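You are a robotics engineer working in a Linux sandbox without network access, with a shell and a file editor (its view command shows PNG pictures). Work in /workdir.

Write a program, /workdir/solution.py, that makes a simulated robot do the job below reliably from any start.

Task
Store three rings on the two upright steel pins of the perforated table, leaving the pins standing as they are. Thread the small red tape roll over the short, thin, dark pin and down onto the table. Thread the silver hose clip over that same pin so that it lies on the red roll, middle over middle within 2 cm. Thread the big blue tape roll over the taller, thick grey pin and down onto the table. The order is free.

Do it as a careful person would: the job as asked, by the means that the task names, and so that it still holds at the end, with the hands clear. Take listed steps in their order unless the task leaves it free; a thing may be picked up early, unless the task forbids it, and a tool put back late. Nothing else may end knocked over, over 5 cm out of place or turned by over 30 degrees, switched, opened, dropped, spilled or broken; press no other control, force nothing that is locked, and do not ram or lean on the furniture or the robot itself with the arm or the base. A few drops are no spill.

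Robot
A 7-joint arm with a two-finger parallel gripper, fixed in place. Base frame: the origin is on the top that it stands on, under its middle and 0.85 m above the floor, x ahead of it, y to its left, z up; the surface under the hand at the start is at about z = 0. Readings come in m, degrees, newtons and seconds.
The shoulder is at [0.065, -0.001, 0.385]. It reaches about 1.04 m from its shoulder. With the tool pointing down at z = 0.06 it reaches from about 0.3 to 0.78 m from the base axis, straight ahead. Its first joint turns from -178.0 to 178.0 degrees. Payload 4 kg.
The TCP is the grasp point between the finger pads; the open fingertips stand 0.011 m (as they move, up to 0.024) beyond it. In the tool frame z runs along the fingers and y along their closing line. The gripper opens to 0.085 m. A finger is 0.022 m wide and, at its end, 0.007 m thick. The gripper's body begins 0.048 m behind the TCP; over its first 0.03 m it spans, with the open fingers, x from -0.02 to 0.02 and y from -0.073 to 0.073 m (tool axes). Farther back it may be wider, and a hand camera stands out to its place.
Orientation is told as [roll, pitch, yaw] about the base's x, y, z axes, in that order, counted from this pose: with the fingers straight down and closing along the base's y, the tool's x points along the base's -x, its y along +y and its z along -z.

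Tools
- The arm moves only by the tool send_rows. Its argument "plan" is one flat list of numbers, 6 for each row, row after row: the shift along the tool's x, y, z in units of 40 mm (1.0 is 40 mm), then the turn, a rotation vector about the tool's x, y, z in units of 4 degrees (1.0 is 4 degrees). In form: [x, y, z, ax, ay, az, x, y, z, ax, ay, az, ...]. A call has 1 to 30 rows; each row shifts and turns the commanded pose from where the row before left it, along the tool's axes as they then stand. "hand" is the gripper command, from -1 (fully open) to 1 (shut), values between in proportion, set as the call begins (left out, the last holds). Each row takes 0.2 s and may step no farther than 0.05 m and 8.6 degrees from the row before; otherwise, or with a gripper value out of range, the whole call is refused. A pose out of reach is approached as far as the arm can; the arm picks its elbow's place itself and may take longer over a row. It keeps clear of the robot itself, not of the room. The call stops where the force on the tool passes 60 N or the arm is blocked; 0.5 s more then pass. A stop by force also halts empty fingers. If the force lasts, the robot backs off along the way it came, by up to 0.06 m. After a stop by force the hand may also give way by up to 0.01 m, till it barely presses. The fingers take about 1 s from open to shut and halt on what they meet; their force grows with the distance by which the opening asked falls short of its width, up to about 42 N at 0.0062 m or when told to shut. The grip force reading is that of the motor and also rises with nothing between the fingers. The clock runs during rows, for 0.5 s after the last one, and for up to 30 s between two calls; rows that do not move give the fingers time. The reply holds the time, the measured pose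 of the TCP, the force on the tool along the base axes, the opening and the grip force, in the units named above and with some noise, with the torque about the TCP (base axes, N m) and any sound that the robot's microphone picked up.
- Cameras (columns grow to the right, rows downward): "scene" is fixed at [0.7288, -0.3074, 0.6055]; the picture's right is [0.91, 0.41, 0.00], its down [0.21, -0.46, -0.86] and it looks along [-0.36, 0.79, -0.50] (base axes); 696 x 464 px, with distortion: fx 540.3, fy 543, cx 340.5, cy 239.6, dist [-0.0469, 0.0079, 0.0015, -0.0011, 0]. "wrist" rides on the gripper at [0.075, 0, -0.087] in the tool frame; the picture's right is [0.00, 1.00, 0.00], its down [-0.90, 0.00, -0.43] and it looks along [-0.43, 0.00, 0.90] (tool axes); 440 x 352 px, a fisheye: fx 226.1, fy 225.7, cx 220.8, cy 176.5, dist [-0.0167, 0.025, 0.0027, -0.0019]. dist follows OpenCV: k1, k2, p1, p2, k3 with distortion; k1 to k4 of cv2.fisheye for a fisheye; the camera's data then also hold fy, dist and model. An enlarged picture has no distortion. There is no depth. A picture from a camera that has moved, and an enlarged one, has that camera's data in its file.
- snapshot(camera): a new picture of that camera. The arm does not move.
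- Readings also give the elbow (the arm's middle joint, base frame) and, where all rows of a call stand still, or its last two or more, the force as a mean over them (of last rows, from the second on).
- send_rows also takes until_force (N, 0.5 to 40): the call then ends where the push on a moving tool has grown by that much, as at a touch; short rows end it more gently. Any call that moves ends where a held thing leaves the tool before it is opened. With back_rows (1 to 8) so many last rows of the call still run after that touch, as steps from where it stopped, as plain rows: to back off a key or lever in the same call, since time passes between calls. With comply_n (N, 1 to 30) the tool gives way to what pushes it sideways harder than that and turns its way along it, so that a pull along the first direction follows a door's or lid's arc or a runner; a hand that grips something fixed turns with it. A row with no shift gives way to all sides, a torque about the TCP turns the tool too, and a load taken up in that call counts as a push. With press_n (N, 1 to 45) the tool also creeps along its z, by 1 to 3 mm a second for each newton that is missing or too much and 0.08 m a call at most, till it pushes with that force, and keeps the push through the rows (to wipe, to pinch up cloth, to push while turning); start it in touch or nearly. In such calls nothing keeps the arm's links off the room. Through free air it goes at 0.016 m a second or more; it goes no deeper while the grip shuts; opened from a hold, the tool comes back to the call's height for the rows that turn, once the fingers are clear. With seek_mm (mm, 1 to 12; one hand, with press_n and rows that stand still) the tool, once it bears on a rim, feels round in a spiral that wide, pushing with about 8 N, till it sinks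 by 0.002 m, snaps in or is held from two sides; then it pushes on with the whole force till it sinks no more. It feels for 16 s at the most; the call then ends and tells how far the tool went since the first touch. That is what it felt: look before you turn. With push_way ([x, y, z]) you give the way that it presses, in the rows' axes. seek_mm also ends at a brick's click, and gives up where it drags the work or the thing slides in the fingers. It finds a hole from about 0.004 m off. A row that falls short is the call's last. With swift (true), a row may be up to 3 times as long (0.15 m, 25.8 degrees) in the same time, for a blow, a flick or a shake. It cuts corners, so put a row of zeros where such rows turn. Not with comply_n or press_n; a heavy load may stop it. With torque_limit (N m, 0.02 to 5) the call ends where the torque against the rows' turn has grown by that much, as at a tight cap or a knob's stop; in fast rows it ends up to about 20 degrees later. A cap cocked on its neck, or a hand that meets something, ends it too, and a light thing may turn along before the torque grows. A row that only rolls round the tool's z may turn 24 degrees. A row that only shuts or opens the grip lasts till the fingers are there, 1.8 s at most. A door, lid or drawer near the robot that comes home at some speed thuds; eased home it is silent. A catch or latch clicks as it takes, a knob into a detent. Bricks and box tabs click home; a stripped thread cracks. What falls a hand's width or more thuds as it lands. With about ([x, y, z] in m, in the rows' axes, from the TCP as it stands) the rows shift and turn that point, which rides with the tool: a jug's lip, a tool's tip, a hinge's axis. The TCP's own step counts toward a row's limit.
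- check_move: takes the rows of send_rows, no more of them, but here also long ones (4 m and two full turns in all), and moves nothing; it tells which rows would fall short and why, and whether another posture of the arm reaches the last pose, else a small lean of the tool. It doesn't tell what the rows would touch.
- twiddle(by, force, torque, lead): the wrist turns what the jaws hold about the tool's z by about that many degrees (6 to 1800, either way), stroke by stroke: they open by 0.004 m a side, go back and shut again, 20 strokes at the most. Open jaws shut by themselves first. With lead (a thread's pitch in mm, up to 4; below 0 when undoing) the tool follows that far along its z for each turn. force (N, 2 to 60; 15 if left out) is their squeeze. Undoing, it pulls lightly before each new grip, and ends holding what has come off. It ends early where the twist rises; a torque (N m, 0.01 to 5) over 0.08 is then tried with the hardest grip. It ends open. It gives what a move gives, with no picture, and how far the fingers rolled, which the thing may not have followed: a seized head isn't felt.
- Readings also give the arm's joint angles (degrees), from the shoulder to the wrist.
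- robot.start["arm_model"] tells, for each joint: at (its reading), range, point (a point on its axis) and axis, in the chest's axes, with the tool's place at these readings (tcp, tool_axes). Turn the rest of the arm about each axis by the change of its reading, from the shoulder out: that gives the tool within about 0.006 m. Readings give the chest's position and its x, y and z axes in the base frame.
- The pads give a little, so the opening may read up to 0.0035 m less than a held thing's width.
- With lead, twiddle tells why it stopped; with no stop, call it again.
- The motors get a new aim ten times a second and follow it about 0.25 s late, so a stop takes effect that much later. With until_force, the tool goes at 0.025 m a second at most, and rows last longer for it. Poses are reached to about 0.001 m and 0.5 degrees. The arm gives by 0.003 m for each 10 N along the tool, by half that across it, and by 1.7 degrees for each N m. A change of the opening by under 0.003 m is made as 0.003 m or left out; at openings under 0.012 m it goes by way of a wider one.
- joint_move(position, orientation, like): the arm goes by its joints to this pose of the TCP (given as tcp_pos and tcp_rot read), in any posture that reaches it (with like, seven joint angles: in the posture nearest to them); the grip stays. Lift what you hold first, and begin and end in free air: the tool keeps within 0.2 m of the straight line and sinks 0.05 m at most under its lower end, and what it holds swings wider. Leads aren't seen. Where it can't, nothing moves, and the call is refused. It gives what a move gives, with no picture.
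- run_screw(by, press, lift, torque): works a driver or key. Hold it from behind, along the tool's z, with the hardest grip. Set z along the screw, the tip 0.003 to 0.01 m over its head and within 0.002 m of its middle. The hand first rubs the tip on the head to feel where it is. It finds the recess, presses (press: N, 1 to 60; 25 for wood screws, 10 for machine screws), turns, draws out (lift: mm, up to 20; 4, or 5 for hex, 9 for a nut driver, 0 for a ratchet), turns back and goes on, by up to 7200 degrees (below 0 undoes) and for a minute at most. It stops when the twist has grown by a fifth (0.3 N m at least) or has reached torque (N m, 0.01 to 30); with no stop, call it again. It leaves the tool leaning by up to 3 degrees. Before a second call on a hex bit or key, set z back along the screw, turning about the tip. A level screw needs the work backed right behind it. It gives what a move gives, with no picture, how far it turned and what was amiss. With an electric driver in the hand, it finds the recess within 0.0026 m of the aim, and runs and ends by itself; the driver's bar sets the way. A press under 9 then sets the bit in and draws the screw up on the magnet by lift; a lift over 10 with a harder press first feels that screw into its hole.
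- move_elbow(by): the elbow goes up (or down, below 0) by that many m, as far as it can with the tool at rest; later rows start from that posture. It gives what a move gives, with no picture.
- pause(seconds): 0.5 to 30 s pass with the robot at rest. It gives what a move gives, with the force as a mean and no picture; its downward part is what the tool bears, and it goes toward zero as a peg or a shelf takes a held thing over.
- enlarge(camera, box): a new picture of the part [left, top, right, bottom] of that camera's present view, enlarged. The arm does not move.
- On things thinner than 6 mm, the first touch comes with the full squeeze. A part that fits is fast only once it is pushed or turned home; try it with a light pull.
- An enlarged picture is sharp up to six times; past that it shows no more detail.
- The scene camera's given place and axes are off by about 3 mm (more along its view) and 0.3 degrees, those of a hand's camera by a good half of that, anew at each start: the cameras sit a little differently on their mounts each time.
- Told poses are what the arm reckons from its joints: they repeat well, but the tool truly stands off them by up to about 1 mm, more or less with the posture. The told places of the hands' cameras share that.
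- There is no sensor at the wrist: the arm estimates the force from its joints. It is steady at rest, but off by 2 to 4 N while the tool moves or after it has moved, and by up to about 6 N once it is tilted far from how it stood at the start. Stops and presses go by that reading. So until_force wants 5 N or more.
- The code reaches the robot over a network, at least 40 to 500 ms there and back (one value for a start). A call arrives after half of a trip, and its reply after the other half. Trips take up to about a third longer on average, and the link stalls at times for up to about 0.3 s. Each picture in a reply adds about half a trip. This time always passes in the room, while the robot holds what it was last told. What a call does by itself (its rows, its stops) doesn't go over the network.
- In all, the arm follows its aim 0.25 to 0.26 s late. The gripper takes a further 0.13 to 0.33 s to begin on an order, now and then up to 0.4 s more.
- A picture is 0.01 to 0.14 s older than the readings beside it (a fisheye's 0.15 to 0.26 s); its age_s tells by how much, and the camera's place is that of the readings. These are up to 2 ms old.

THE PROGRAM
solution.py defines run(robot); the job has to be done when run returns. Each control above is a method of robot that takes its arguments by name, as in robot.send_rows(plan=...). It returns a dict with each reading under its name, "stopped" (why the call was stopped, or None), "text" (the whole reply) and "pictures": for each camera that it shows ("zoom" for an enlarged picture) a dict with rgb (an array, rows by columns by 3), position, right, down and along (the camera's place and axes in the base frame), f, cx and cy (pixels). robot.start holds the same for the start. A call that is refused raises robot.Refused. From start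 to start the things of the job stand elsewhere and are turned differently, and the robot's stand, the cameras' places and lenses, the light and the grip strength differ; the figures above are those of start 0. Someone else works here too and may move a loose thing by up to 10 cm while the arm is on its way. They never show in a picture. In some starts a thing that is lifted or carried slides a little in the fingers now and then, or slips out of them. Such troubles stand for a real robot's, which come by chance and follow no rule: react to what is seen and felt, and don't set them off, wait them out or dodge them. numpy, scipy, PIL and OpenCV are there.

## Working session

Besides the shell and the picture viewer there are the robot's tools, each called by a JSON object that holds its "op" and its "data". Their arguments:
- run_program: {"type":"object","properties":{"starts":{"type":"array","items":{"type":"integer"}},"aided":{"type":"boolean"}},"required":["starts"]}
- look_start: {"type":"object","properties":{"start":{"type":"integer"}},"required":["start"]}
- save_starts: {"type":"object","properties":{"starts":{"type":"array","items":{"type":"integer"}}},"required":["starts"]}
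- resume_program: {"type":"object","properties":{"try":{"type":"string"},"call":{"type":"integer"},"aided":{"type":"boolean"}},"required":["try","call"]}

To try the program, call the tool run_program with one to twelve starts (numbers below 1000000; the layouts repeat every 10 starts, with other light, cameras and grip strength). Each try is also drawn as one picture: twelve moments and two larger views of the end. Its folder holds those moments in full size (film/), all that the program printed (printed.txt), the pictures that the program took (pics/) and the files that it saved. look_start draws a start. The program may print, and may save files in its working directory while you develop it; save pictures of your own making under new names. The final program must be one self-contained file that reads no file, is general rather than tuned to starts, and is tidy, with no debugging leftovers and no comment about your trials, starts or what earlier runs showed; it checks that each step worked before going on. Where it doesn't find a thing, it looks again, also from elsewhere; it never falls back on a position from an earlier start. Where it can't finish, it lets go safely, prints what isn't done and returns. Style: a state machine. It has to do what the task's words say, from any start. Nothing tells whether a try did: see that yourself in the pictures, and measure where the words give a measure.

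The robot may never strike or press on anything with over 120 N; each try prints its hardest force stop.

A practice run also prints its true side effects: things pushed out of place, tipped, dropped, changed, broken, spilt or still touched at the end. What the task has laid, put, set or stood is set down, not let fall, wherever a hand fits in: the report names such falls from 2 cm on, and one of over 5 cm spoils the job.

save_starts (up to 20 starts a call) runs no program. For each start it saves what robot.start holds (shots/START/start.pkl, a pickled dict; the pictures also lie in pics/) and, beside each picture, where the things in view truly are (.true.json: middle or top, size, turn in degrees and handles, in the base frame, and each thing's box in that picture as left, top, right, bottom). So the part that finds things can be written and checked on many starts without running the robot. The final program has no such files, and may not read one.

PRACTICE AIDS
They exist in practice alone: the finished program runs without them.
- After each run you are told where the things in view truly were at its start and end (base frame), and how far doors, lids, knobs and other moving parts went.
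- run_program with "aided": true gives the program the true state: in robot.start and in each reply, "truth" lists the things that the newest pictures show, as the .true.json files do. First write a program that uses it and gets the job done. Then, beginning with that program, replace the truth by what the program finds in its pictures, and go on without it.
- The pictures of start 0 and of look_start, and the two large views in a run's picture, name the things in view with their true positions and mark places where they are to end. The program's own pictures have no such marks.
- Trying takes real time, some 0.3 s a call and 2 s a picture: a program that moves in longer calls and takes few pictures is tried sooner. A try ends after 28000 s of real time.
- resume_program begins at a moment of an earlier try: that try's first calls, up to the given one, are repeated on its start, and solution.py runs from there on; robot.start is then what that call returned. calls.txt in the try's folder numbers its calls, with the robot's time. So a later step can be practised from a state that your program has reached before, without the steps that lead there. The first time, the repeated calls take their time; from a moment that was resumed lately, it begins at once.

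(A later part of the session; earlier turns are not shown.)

View /workdir/runs/037_start4009/film.png

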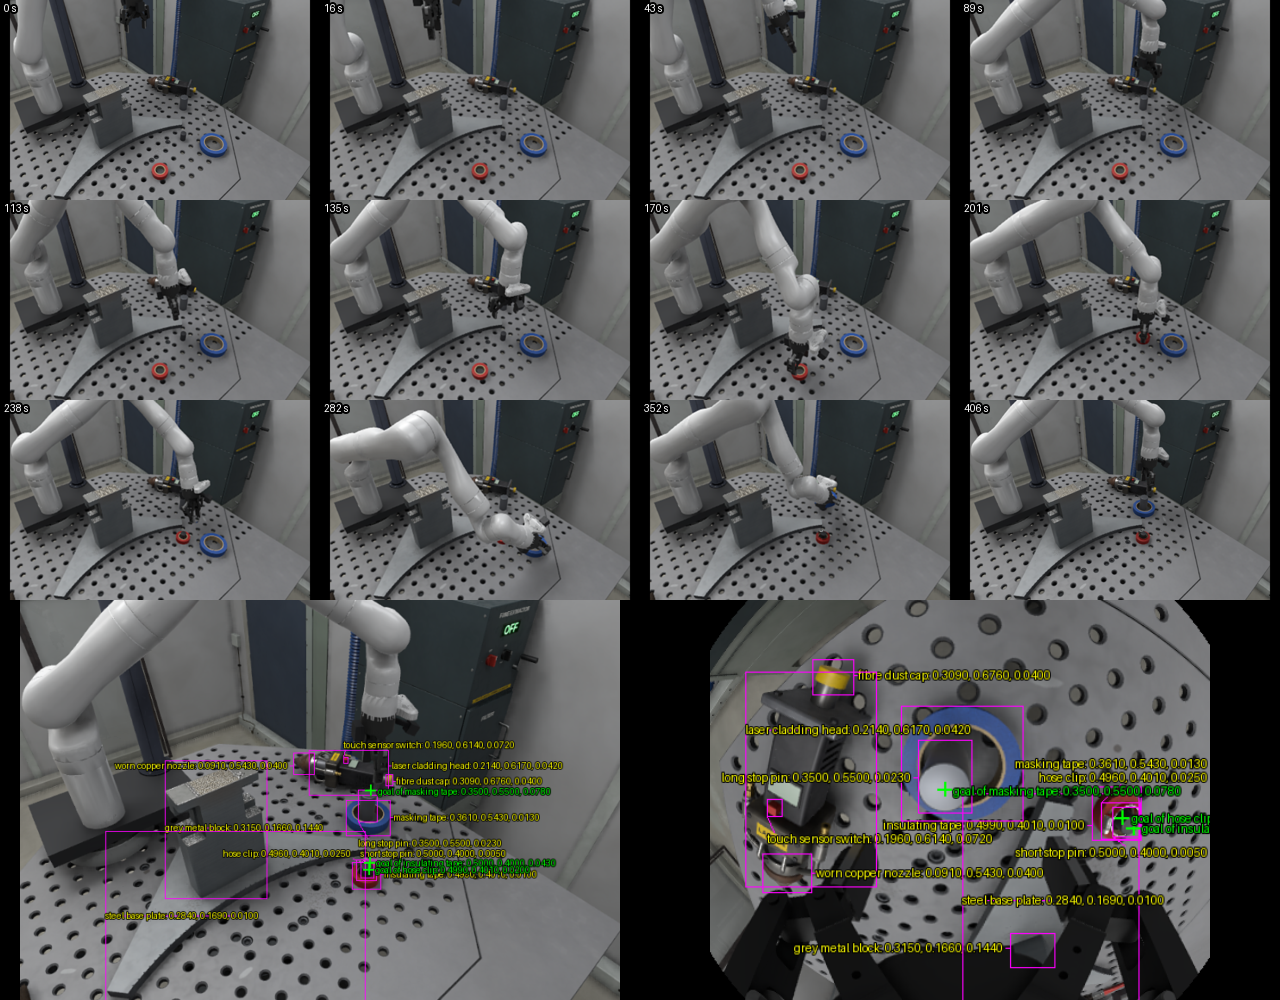

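{"op": "run_program", "data": {"starts": [51342,68213,70874,93125,104566,237897,318408,455719,562030,649951,781262,905583]}}

```text
start 51342: the program ran to its end; ended at 320 s after 181 calls; force stops 0; side effects: none; picture: runs/038_start51342/film.png
truly, at the start (base frame, m): insulating tape middle [0.588, 0.427, 0.01], turned -147.0 degrees; short stop pin middle [0.5, 0.4, 0.005], turned 90.0 degrees; hose clip middle [0.442, 0.601, 0.006], turned 180.0 degrees; masking tape middle [0.672, 0.287, 0.013], turned -15.0 degrees; long stop pin middle [0.35, 0.55, 0.023], turned 90.0 degrees; grey metal block middle [0.316, 0.166, 0.144], turned 90.0 degrees; steel base plate middle [0.284, 0.169, 0.01], turned 90.0 degrees
truly, at the end (base frame, m): insulating tape middle [0.5, 0.401, 0.01], turned -144.0 degrees; short stop pin middle [0.5, 0.4, 0.005], turned 90.0 degrees; hose clip middle [0.502, 0.407, 0.025], turned 166.0 degrees; masking tape middle [0.361, 0.544, 0.013], turned 28.0 degrees; long stop pin middle [0.35, 0.55, 0.023], turned 90.0 degrees; fibre dust cap middle [0.309, 0.676, 0.04], turned -59.0 degrees; touch sensor switch middle [0.196, 0.614, 0.072], slid to 0.0 (shut 0.0, open 0.012); laser cladding head middle [0.214, 0.617, 0.042], turned -59.0 degrees; worn copper nozzle middle [0.091, 0.543, 0.04], turned -59.0 degrees; grey metal block middle [0.316, 0.166, 0.144], turned 90.0 degrees; steel base plate middle [0.284, 0.169, 0.01], turned 90.0 degrees
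truly, parts that move: touch sensor switch slides from 0 (shut) to 12 (open) mm: 0 at the start, 0 to 0 on the way, 0 at the end
All three rings are stored on their pins.

start 68213: the program ran to its end; ended at 290 s after 162 calls; force stops 0; side effects: none; picture: runs/038_start68213/film.png
truly, at the start (base frame, m): insulating tape middle [0.57, 0.09, 0.01], turned 174.0 degrees; short stop pin middle [0.5, 0.4, 0.005], turned 90.0 degrees; hose clip middle [0.556, 0.641, 0.006], turned 148.0 degrees; masking tape middle [0.64, 0.466, 0.013], turned -159.0 degrees; long stop pin middle [0.35, 0.55, 0.023], turned 90.0 degrees; worn copper nozzle middle [0.091, 0.543, 0.04], turned -59.0 degrees; touch sensor switch middle [0.196, 0.614, 0.072], slid to 0.0 (shut 0.0, open 0.012); laser cladding head middle [0.214, 0.617, 0.042], turned -59.0 degrees; flange nut middle [0.05, 0.25, 0.052], turned 90.0 degrees; strap clamp middle [0.041, 0.248, 0.014], turned 102.0 degrees; fibre dust cap middle [0.309, 0.676, 0.04], turned -59.0 degrees; grey metal block middle [0.316, 0.166, 0.144], turned 90.0 degrees
truly, at the end (base frame, m): insulating tape middle [0.501, 0.402, 0.01], turned -153.0 degrees; short stop pin middle [0.5, 0.4, 0.005], turned 90.0 degrees; hose clip middle [0.501, 0.406, 0.025], turned 178.0 degrees; masking tape middle [0.361, 0.545, 0.013], turned -134.0 degrees; long stop pin middle [0.35, 0.55, 0.023], turned 90.0 degrees; fibre dust cap middle [0.309, 0.676, 0.04], turned -59.0 degrees; touch sensor switch middle [0.196, 0.614, 0.072], slid to 0.0 (shut 0.0, open 0.012); laser cladding head middle [0.214, 0.617, 0.042], turned -59.0 degrees; worn copper nozzle middle [0.091, 0.543, 0.04], turned -59.0 degrees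; grey metal block middle [0.316, 0.166, 0.144], turned 90.0 degrees; steel base plate middle [0.284, 0.169, 0.01], turned 90.0 degrees; flange nut middle [0.05, 0.25, 0.052], turned 90.0 degrees
truly, parts that move: touch sensor switch slides from 0 (shut) to 12 (open) mm: 0 at the start, 0 to 0 on the way, 0 at the end
All three rings are stored on their pins.

start 70874: the program ran to its end; ended at 297 s after 164 calls; force stops 0; side effects: none; picture: runs/038_start70874/film.png
truly, at the start (base frame, m): insulating tape middle [0.558, 0.159, 0.01], turned 93.0 degrees; short stop pin middle [0.5, 0.4, 0.005], turned 90.0 degrees; hose clip middle [0.539, 0.663, 0.006], turned -37.0 degrees; masking tape middle [0.664, 0.422, 0.013], turned -48.0 degrees; long stop pin middle [0.35, 0.55, 0.023], turned 90.0 degrees; grey metal block middle [0.316, 0.166, 0.144], turned 90.0 degrees; steel base plate middle [0.284, 0.169, 0.01], turned 90.0 degrees
truly, at the end (base frame, m): insulating tape middle [0.501, 0.401, 0.01], turned 117.0 degrees; short stop pin middle [0.5, 0.4, 0.005], turned 90.0 degrees; hose clip middle [0.499, 0.396, 0.025], turned -15.0 degrees; masking tape middle [0.362, 0.545, 0.013], turned -19.0 degrees; long stop pin middle [0.35, 0.55, 0.023], turned 90.0 degrees; fibre dust cap middle [0.309, 0.676, 0.04], turned -59.0 degrees; touch sensor switch middle [0.196, 0.614, 0.072], slid to 0.0 (shut 0.0, open 0.012); laser cladding head middle [0.214, 0.617, 0.042], turned -59.0 degrees; worn copper nozzle middle [0.091, 0.543, 0.04], turned -59.0 degrees; grey metal block middle [0.316, 0.166, 0.144], turned 90.0 degrees; steel base plate middle [0.284, 0.169, 0.01], turned 90.0 degrees
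truly, parts that move: touch sensor switch slides from 0 (shut) to 12 (open) mm: 0 at the start, 0 to 0 on the way, 0 at the end
All three rings are stored on their pins.

start 93125: the program ran to its end; ended at 297 s after 164 calls; force stops 0; side effects: none; picture: runs/038_start93125/film.png
truly, at the start (base frame, m): insulating tape middle [0.514, 0.178, 0.01], turned 163.0 degrees; short stop pin middle [0.5, 0.4, 0.005], turned 90.0 degrees; hose clip middle [0.561, 0.659, 0.006], turned 92.0 degrees; masking tape middle [0.616, 0.445, 0.013], turned 142.0 degrees; long stop pin middle [0.35, 0.55, 0.023], turned 90.0 degrees; grey metal block middle [0.316, 0.166, 0.144], turned 90.0 degrees; steel base plate middle [0.284, 0.169, 0.01], turned 90.0 degrees; nozzle tray middle [0.59, -0.16, 0.007], turned 92.0 degrees; new copper nozzle middle [0.591, -0.205, 0.033], turned 90.0 degrees
truly, at the end (base frame, m): insulating tape middle [0.5, 0.4, 0.01], turned -177.0 degrees; short stop pin middle [0.5, 0.4, 0.005], turned 90.0 degrees; hose clip middle [0.505, 0.398, 0.025], turned 63.0 degrees; masking tape middle [0.362, 0.543, 0.013], turned 169.0 degrees; long stop pin middle [0.35, 0.55, 0.023], turned 90.0 degrees; fibre dust cap middle [0.309, 0.676, 0.04], turned -59.0 degrees; touch sensor switch middle [0.196, 0.614, 0.072], slid to 0.0 (shut 0.0, open 0.012); laser cladding head middle [0.214, 0.617, 0.042], turned -59.0 degrees; worn copper nozzle middle [0.091, 0.543, 0.04], turned -59.0 degrees; grey metal block middle [0.316, 0.166, 0.144], turned 90.0 degrees; steel base plate middle [0.284, 0.169, 0.01], turned 90.0 degrees; flange nut middle [0.05, 0.25, 0.052], turned 90.0 degrees
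truly, parts that move: touch sensor switch slides from 0 (shut) to 12 (open) mm: 0 at the start, 0 to 0 on the way, 0 at the end
All three rings are stored on their pins.

start 104566: the program ran to its end; ended at 259 s after 153 calls; force stops 0; side effects: none; picture: runs/038_start104566/film.png
truly, at the start (base frame, m): insulating tape middle [0.564, 0.199, 0.01], turned 109.0 degrees; short stop pin middle [0.5, 0.4, 0.005], turned 90.0 degrees; hose clip middle [0.572, 0.413, 0.006], turned -175.0 degrees; masking tape middle [0.513, 0.572, 0.013], turned -103.0 degrees; long stop pin middle [0.35, 0.55, 0.023], turned 90.0 degrees; grey metal block middle [0.315, 0.166, 0.144], turned 90.0 degrees; flange nut middle [0.05, 0.25, 0.052], turned 90.0 degrees; touch sensor switch middle [0.196, 0.614, 0.072], slid to 0.0 (shut 0.0, open 0.012); worn copper nozzle middle [0.091, 0.543, 0.04], turned -59.0 degrees; steel base plate middle [0.284, 0.169, 0.01], turned 90.0 degrees; laser cladding head middle [0.214, 0.617, 0.042], turned -59.0 degrees; strap clamp middle [0.041, 0.248, 0.014], turned 102.0 degrees; fibre dust cap middle [0.309, 0.676, 0.04], turned -59.0 degrees
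truly, at the end (base frame, m): insulating tape middle [0.5, 0.401, 0.01], turned 130.0 degrees; short stop pin middle [0.5, 0.4, 0.005], turned 90.0 degrees; hose clip middle [0.5, 0.405, 0.025], turned -170.0 degrees; masking tape middle [0.348, 0.554, 0.013], turned -85.0 degrees; long stop pin middle [0.349, 0.55, 0.023], turned 90.0 degrees; fibre dust cap middle [0.309, 0.676, 0.04], turned -59.0 degrees; touch sensor switch middle [0.196, 0.614, 0.072], slid to 0.0 (shut 0.0, open 0.012); laser cladding head middle [0.214, 0.617, 0.042], turned -59.0 degrees; worn copper nozzle middle [0.091, 0.543, 0.04], turned -59.0 degrees; grey metal block middle [0.315, 0.166, 0.144], turned 90.0 degrees; steel base plate middle [0.284, 0.169, 0.01], turned 90.0 degrees; flange nut middle [0.05, 0.25, 0.052], turned 90.0 degrees
truly, parts that move: touch sensor switch slides from 0 (shut) to 12 (open) mm: 0 at the start, 0 to 0 on the way, 0 at the end
Step CARRY was cut short: stopped in row 10: the held thing left the tool; the commanded pose is now the measured one
All three rings are stored on their pins.

start 237897: the program ran to its end; ended at 338 s after 186 calls; force stops 0; side effects: none; picture: runs/038_start237897/film.png
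truly, at the start (base frame, m): insulating tape middle [0.627, 0.114, 0.01], turned 112.0 degrees; short stop pin middle [0.5, 0.4, 0.005], turned 90.0 degrees; hose clip middle [0.489, 0.608, 0.006], turned -45.0 degrees; masking tape middle [0.638, 0.427, 0.013], turned -160.0 degrees; long stop pin middle [0.35, 0.55, 0.023], turned 90.0 degrees; grey metal block middle [0.315, 0.166, 0.144], turned 90.0 degrees; nozzle tray middle [0.59, -0.16, 0.007], turned 92.0 degrees; new copper nozzle middle [0.591, -0.205, 0.033], turned 90.0 degrees
truly, at the end (base frame, m): insulating tape middle [0.5, 0.402, 0.01], turned 143.0 degrees; short stop pin middle [0.5, 0.4, 0.005], turned 90.0 degrees; hose clip middle [0.495, 0.4, 0.025], turned -87.0 degrees; masking tape middle [0.361, 0.544, 0.013], turned -132.0 degrees; long stop pin middle [0.35, 0.55, 0.023], turned 90.0 degrees; fibre dust cap middle [0.309, 0.676, 0.04], turned -59.0 degrees; touch sensor switch middle [0.196, 0.614, 0.072], slid to 0.0 (shut 0.0, open 0.012); laser cladding head middle [0.214, 0.617, 0.042], turned -59.0 degrees; worn copper nozzle middle [0.091, 0.543, 0.04], turned -59.0 degrees; grey metal block middle [0.315, 0.166, 0.144], turned 90.0 degrees; steel base plate middle [0.284, 0.169, 0.01], turned 90.0 degrees; flange nut middle [0.05, 0.25, 0.052], turned 90.0 degrees
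truly, parts that move: touch sensor switch slides from 0 (shut) to 12 (open) mm: 0 at the start, 0 to 0 on the way, 0 at the end
Step CARRY was cut short: stopped in row 5: the held thing left the tool; the commanded pose is now the measured one
All three rings are stored on their pins.

start 318408: the program ran to its end; ended at 437 s after 247 calls; force stops 0; side effects: none; picture: runs/038_start318408/film.png
truly, at the start (base frame, m): insulating tape middle [0.56, 0.091, 0.01], turned -87.0 degrees; short stop pin middle [0.5, 0.4, 0.005], turned 90.0 degrees; hose clip middle [0.502, 0.46, 0.006], turned 131.0 degrees; masking tape middle [0.655, 0.478, 0.013], turned -170.0 degrees; long stop pin middle [0.35, 0.55, 0.023], turned 90.0 degrees; grey metal block middle [0.316, 0.166, 0.144], turned 90.0 degrees; steel base plate middle [0.284, 0.169, 0.01], turned 90.0 degrees
truly, at the end (base frame, m): insulating tape middle [0.5, 0.4, 0.01], turned -67.0 degrees; short stop pin middle [0.5, 0.4, 0.005], turned 90.0 degrees; hose clip middle [0.505, 0.402, 0.025], turned 114.0 degrees; masking tape middle [0.345, 0.538, 0.013], turned -143.0 degrees; long stop pin middle [0.35, 0.55, 0.023], turned 90.0 degrees; fibre dust cap middle [0.309, 0.676, 0.04], turned -59.0 degrees; touch sensor switch middle [0.196, 0.614, 0.072], slid to 0.0 (shut 0.0, open 0.012); laser cladding head middle [0.214, 0.617, 0.042], turned -59.0 degrees; worn copper nozzle middle [0.091, 0.543, 0.04], turned -59.0 degrees; grey metal block middle [0.316, 0.166, 0.144], turned 90.0 degrees; steel base plate middle [0.284, 0.169, 0.01], turned 90.0 degrees; flange nut middle [0.05, 0.25, 0.052], turned 90.0 degrees
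truly, parts that move: touch sensor switch slides from 0 (shut) to 12 (open) mm: 0 at the start, 0 to 0 on the way, 0 at the end
Step GRIP was cut short: the ring is not in the fingers
Step GRIP was cut short: the ring is not in the fingers
Step CARRY was cut short: stopped in row 9: the held thing left the tool; the commanded pose is now the measured one
All three rings are stored on their pins.

start 455719: the program ran to its end; ended at 344 s after 172 calls; force stops 0; side effects: none; picture: runs/038_start455719/film.png
truly, at the start (base frame, m): insulating tape middle [0.565, 0.215, 0.01], turned -173.0 degrees; short stop pin middle [0.5, 0.4, 0.005], turned 90.0 degrees; hose clip middle [0.439, 0.663, 0.006], turned -60.0 degrees; masking tape middle [0.611, 0.471, 0.013], turned -49.0 degrees; long stop pin middle [0.35, 0.55, 0.023], turned 90.0 degrees; grey metal block middle [0.315, 0.166, 0.144], turned 90.0 degrees; steel base plate middle [0.284, 0.169, 0.01], turned 90.0 degrees
truly, at the end (base frame, m): insulating tape middle [0.5, 0.402, 0.01], turned -153.0 degrees; short stop pin middle [0.5, 0.4, 0.005], turned 90.0 degrees; hose clip middle [0.497, 0.402, 0.025], turned -115.0 degrees; masking tape middle [0.36, 0.542, 0.013], turned -23.0 degrees; long stop pin middle [0.35, 0.55, 0.023], turned 90.0 degrees; fibre dust cap middle [0.309, 0.676, 0.04], turned -59.0 degrees; touch sensor switch middle [0.196, 0.614, 0.072], slid to 0.0 (shut 0.0, open 0.012); laser cladding head middle [0.214, 0.617, 0.042], turned -59.0 degrees; worn copper nozzle middle [0.091, 0.543, 0.04], turned -59.0 degrees; grey metal block middle [0.315, 0.166, 0.144], turned 90.0 degrees; steel base plate middle [0.284, 0.169, 0.01],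 turned 90.0 degrees; flange nut middle [0.05, 0.25, 0.052], turned 90.0 degrees
truly, parts that move: touch sensor switch slides from 0 (shut) to 12 (open) mm: 0 at the start, 0 to 0 on the way, 0 at the end
All three rings are stored on their pins.

start 562030: the program ran to its end; ended at 338 s after 198 calls; force stops 0; side effects: none; picture: runs/038_start562030/film.png
truly, at the start (base frame, m): insulating tape middle [0.542, 0.24, 0.01], turned -17.0 degrees; short stop pin middle [0.5, 0.4, 0.005], turned 90.0 degrees; hose clip middle [0.616, 0.572, 0.006], turned -178.0 degrees; masking tape middle [0.635, 0.465, 0.013], turned -79.0 degrees; long stop pin middle [0.35, 0.55, 0.023], turned 90.0 degrees; touch sensor switch middle [0.196, 0.614, 0.072], slid to 0.0 (shut 0.0, open 0.012); worn copper nozzle middle [0.091, 0.543, 0.04], turned -59.0 degrees; laser cladding head middle [0.214, 0.617, 0.042], turned -59.0 degrees; grey metal block middle [0.315, 0.166, 0.144], turned 90.0 degrees; flange nut middle [0.05, 0.25, 0.052], turned 90.0 degrees; strap clamp middle [0.041, 0.248, 0.014], turned 102.0 degrees; fibre dust cap middle [0.309, 0.676, 0.04], turned -59.0 degrees; steel base plate middle [0.284, 0.169, 0.01], turned 90.0 degrees
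truly, at the end (base frame, m): insulating tape middle [0.5, 0.401, 0.01], turned -2.0 degrees; short stop pin middle [0.5, 0.4, 0.005], turned 90.0 degrees; hose clip middle [0.5, 0.405, 0.025], turned -171.0 degrees; masking tape middle [0.343, 0.539, 0.013], turned -44.0 degrees; long stop pin middle [0.35, 0.55, 0.023], turned 90.0 degrees; touch sensor switch middle [0.196, 0.614, 0.072], slid to 0.0 (shut 0.0, open 0.012); fibre dust cap middle [0.309, 0.676, 0.04], turned -59.0 degrees; laser cladding head middle [0.214, 0.617, 0.042], turned -59.0 degrees; worn copper nozzle middle [0.091, 0.543, 0.04], turned -59.0 degrees; grey metal block middle [0.315, 0.166, 0.144], turned 90.0 degrees; steel base plate middle [0.284, 0.169, 0.01], turned 90.0 degrees; strap clamp middle [0.041, 0.248, 0.014], turned 102.0 degrees
truly, parts that move: touch sensor switch slides from 0 (shut) to 12 (open) mm: 0 at the start, 0 to 0 on the way, 0 at the end
Step CARRY was cut short: stopped in row 6: the held thing left the tool; the commanded pose is now the measured one
All three rings are stored on their pins.

start 649951: the program ran to its end; ended at 369 s after 178 calls; force stops 0; side effects: none; picture: runs/038_start649951/film.png
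truly, at the start (base frame, m): insulating tape middle [0.594, 0.356, 0.01], turned -49.0 degrees; short stop pin middle [0.5, 0.4, 0.005], turned 90.0 degrees; hose clip middle [0.48, 0.566, 0.006], turned 169.0 degrees; masking tape middle [0.609, 0.61, 0.013], turned 144.0 degrees; long stop pin middle [0.35, 0.55, 0.023], turned 90.0 degrees; grey metal block middle [0.316, 0.166, 0.144], turned 90.0 degrees; steel base plate middle [0.284, 0.169, 0.01], turned 90.0 degrees; touch sensor switch middle [0.196, 0.614, 0.072], slid to 0.0 (shut 0.0, open 0.012); laser cladding head middle [0.214, 0.617, 0.042], turned -59.0 degrees; flange nut middle [0.05, 0.25, 0.052], turned 90.0 degrees; fibre dust cap middle [0.309, 0.676, 0.04], turned -59.0 degrees; worn copper nozzle middle [0.091, 0.543, 0.04], turned -59.0 degrees
truly, at the end (base frame, m): insulating tape middle [0.501, 0.401, 0.01], turned -41.0 degrees; short stop pin middle [0.5, 0.4, 0.005], turned 90.0 degrees; hose clip middle [0.503, 0.404, 0.025], turned 157.0 degrees; masking tape middle [0.36, 0.541, 0.013], turned 160.0 degrees; long stop pin middle [0.35, 0.55, 0.023], turned 90.0 degrees; fibre dust cap middle [0.309, 0.676, 0.04], turned -59.0 degrees; touch sensor switch middle [0.196, 0.614, 0.072], slid to 0.0 (shut 0.0, open 0.012); laser cladding head middle [0.214, 0.617, 0.042], turned -59.0 degrees; worn copper nozzle middle [0.091, 0.543, 0.04], turned -59.0 degrees; grey metal block middle [0.316, 0.166, 0.144], turned 90.0 degrees; steel base plate middle [0.284, 0.169, 0.01], turned 90.0 degrees; flange nut middle [0.05, 0.25, 0.052], turned 90.0 degrees
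truly, parts that move: touch sensor switch slides from 0 (shut) to 12 (open) mm: 0 at the start, 0 to 0 on the way, 0 at the end
All three rings are stored on their pins.

start 781262: the program ran to its end; ended at 270 s after 159 calls; force stops 0; side effects: none; picture: runs/038_start781262/film.png
truly, at the start (base frame, m): insulating tape middle [0.588, 0.427, 0.01], turned -147.0 degrees; short stop pin middle [0.5, 0.4, 0.005], turned 90.0 degrees; hose clip middle [0.442, 0.601, 0.006], turned 180.0 degrees; masking tape middle [0.672, 0.287, 0.013], turned -15.0 degrees; long stop pin middle [0.35, 0.55, 0.023], turned 90.0 degrees; worn copper nozzle middle [0.091, 0.543, 0.04], turned -59.0 degrees; flange nut middle [0.05, 0.25, 0.052], turned 90.0 degrees; touch sensor switch middle [0.196, 0.614, 0.072], slid to 0.0 (shut 0.0, open 0.012); strap clamp middle [0.041, 0.248, 0.014], turned 102.0 degrees; laser cladding head middle [0.214, 0.617, 0.042], turned -59.0 degrees; grey metal block middle [0.315, 0.166, 0.144], turned 90.0 degrees
truly, at the end (base frame, m): insulating tape middle [0.501, 0.401, 0.01], turned -144.0 degrees; short stop pin middle [0.5, 0.4, 0.005], turned 90.0 degrees; hose clip middle [0.501, 0.406, 0.025], turned 170.0 degrees; masking tape middle [0.36, 0.545, 0.013], turned 25.0 degrees; long stop pin middle [0.35, 0.55, 0.023], turned 90.0 degrees; fibre dust cap middle [0.309, 0.676, 0.04], turned -59.0 degrees; touch sensor switch middle [0.196, 0.614, 0.072], slid to 0.0 (shut 0.0, open 0.012); laser cladding head middle [0.214, 0.617, 0.042], turned -59.0 degrees; worn copper nozzle middle [0.091, 0.543, 0.04], turned -59.0 degrees; grey metal block middle [0.315, 0.166, 0.144], turned 90.0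 degrees; steel base plate middle [0.284, 0.169, 0.01], turned 90.0 degrees; flange nut middle [0.05, 0.25, 0.052], turned 90.0 degrees
truly, parts that move: touch sensor switch slides from 0 (shut) to 12 (open) mm: 0 at the start, 0 to 0 on the way, 0 at the end
All three rings are stored on their pins.

start 905583: the program ran to its end; ended at 321 s after 164 calls; force stops 0; side effects: none; picture: runs/038_start905583/film.png
truly, at the start (base frame, m): insulating tape middle [0.57, 0.09, 0.01], turned 174.0 degrees; short stop pin middle [0.5, 0.4, 0.005], turned 90.0 degrees; hose clip middle [0.556, 0.641, 0.006], turned 148.0 degrees; masking tape middle [0.64, 0.466, 0.013], turned -159.0 degrees; long stop pin middle [0.35, 0.55, 0.023], turned 90.0 degrees; grey metal block middle [0.316, 0.166, 0.144], turned 90.0 degrees; steel base plate middle [0.284, 0.169, 0.01], turned 90.0 degrees; nozzle tray middle [0.59, -0.16, 0.007], turned 92.0 degrees
truly, at the end (base frame, m): insulating tape middle [0.5, 0.4, 0.01], turned -154.0 degrees; short stop pin middle [0.5, 0.4, 0.005], turned 90.0 degrees; hose clip middle [0.501, 0.405, 0.025], turned 177.0 degrees; masking tape middle [0.361, 0.543, 0.013], turned -135.0 degrees; long stop pin middle [0.35, 0.55, 0.023], turned 90.0 degrees; fibre dust cap middle [0.309, 0.676, 0.04], turned -59.0 degrees; touch sensor switch middle [0.196, 0.614, 0.072], slid to 0.0 (shut 0.0, open 0.012); laser cladding head middle [0.214, 0.617, 0.042], turned -59.0 degrees; worn copper nozzle middle [0.091, 0.543, 0.04], turned -59.0 degrees; grey metal block middle [0.316, 0.166, 0.144], turned 90.0 degrees; steel base plate middle [0.284, 0.169, 0.01], turned 90.0 degrees; flange nut middle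 [0.05, 0.25, 0.052], turned 90.0 degrees
truly, parts that move: touch sensor switch slides from 0 (shut) to 12 (open) mm: 0 at the start, 0 to 0 on the way, 0 at the end
All three rings are stored on their pins.
```

```bash
cd /workdir && md5sum solution.py dev/final_v3.py && python3 -m py_compile solution.py && wc -l solution.py && grep -nE "open\(|imread|imwrite|pickle|truth|np\.load|np\.save" solution.py; ls runs | tail -4
```

```text
ad5509f8388078952347bdc3063d0b55  solution.py
ad5509f8388078952347bdc3063d0b55  dev/final_v3.py
1624 solution.py
1003:    def open(self, gap):
1008:        self.open(0.0)
1168:        arm.open(APPROACH_GAP[ring])
1199:        self.arm.open(gap)
1226:                self.arm.open(FULL_GAP)
1351:            self.arm.open(FULL_GAP)
1375:        self.arm.open(FULL_GAP)
1465:        arm.open(APPROACH_GAP[ring])
038_start70874
038_start781262
038_start905583
038_start93125
```

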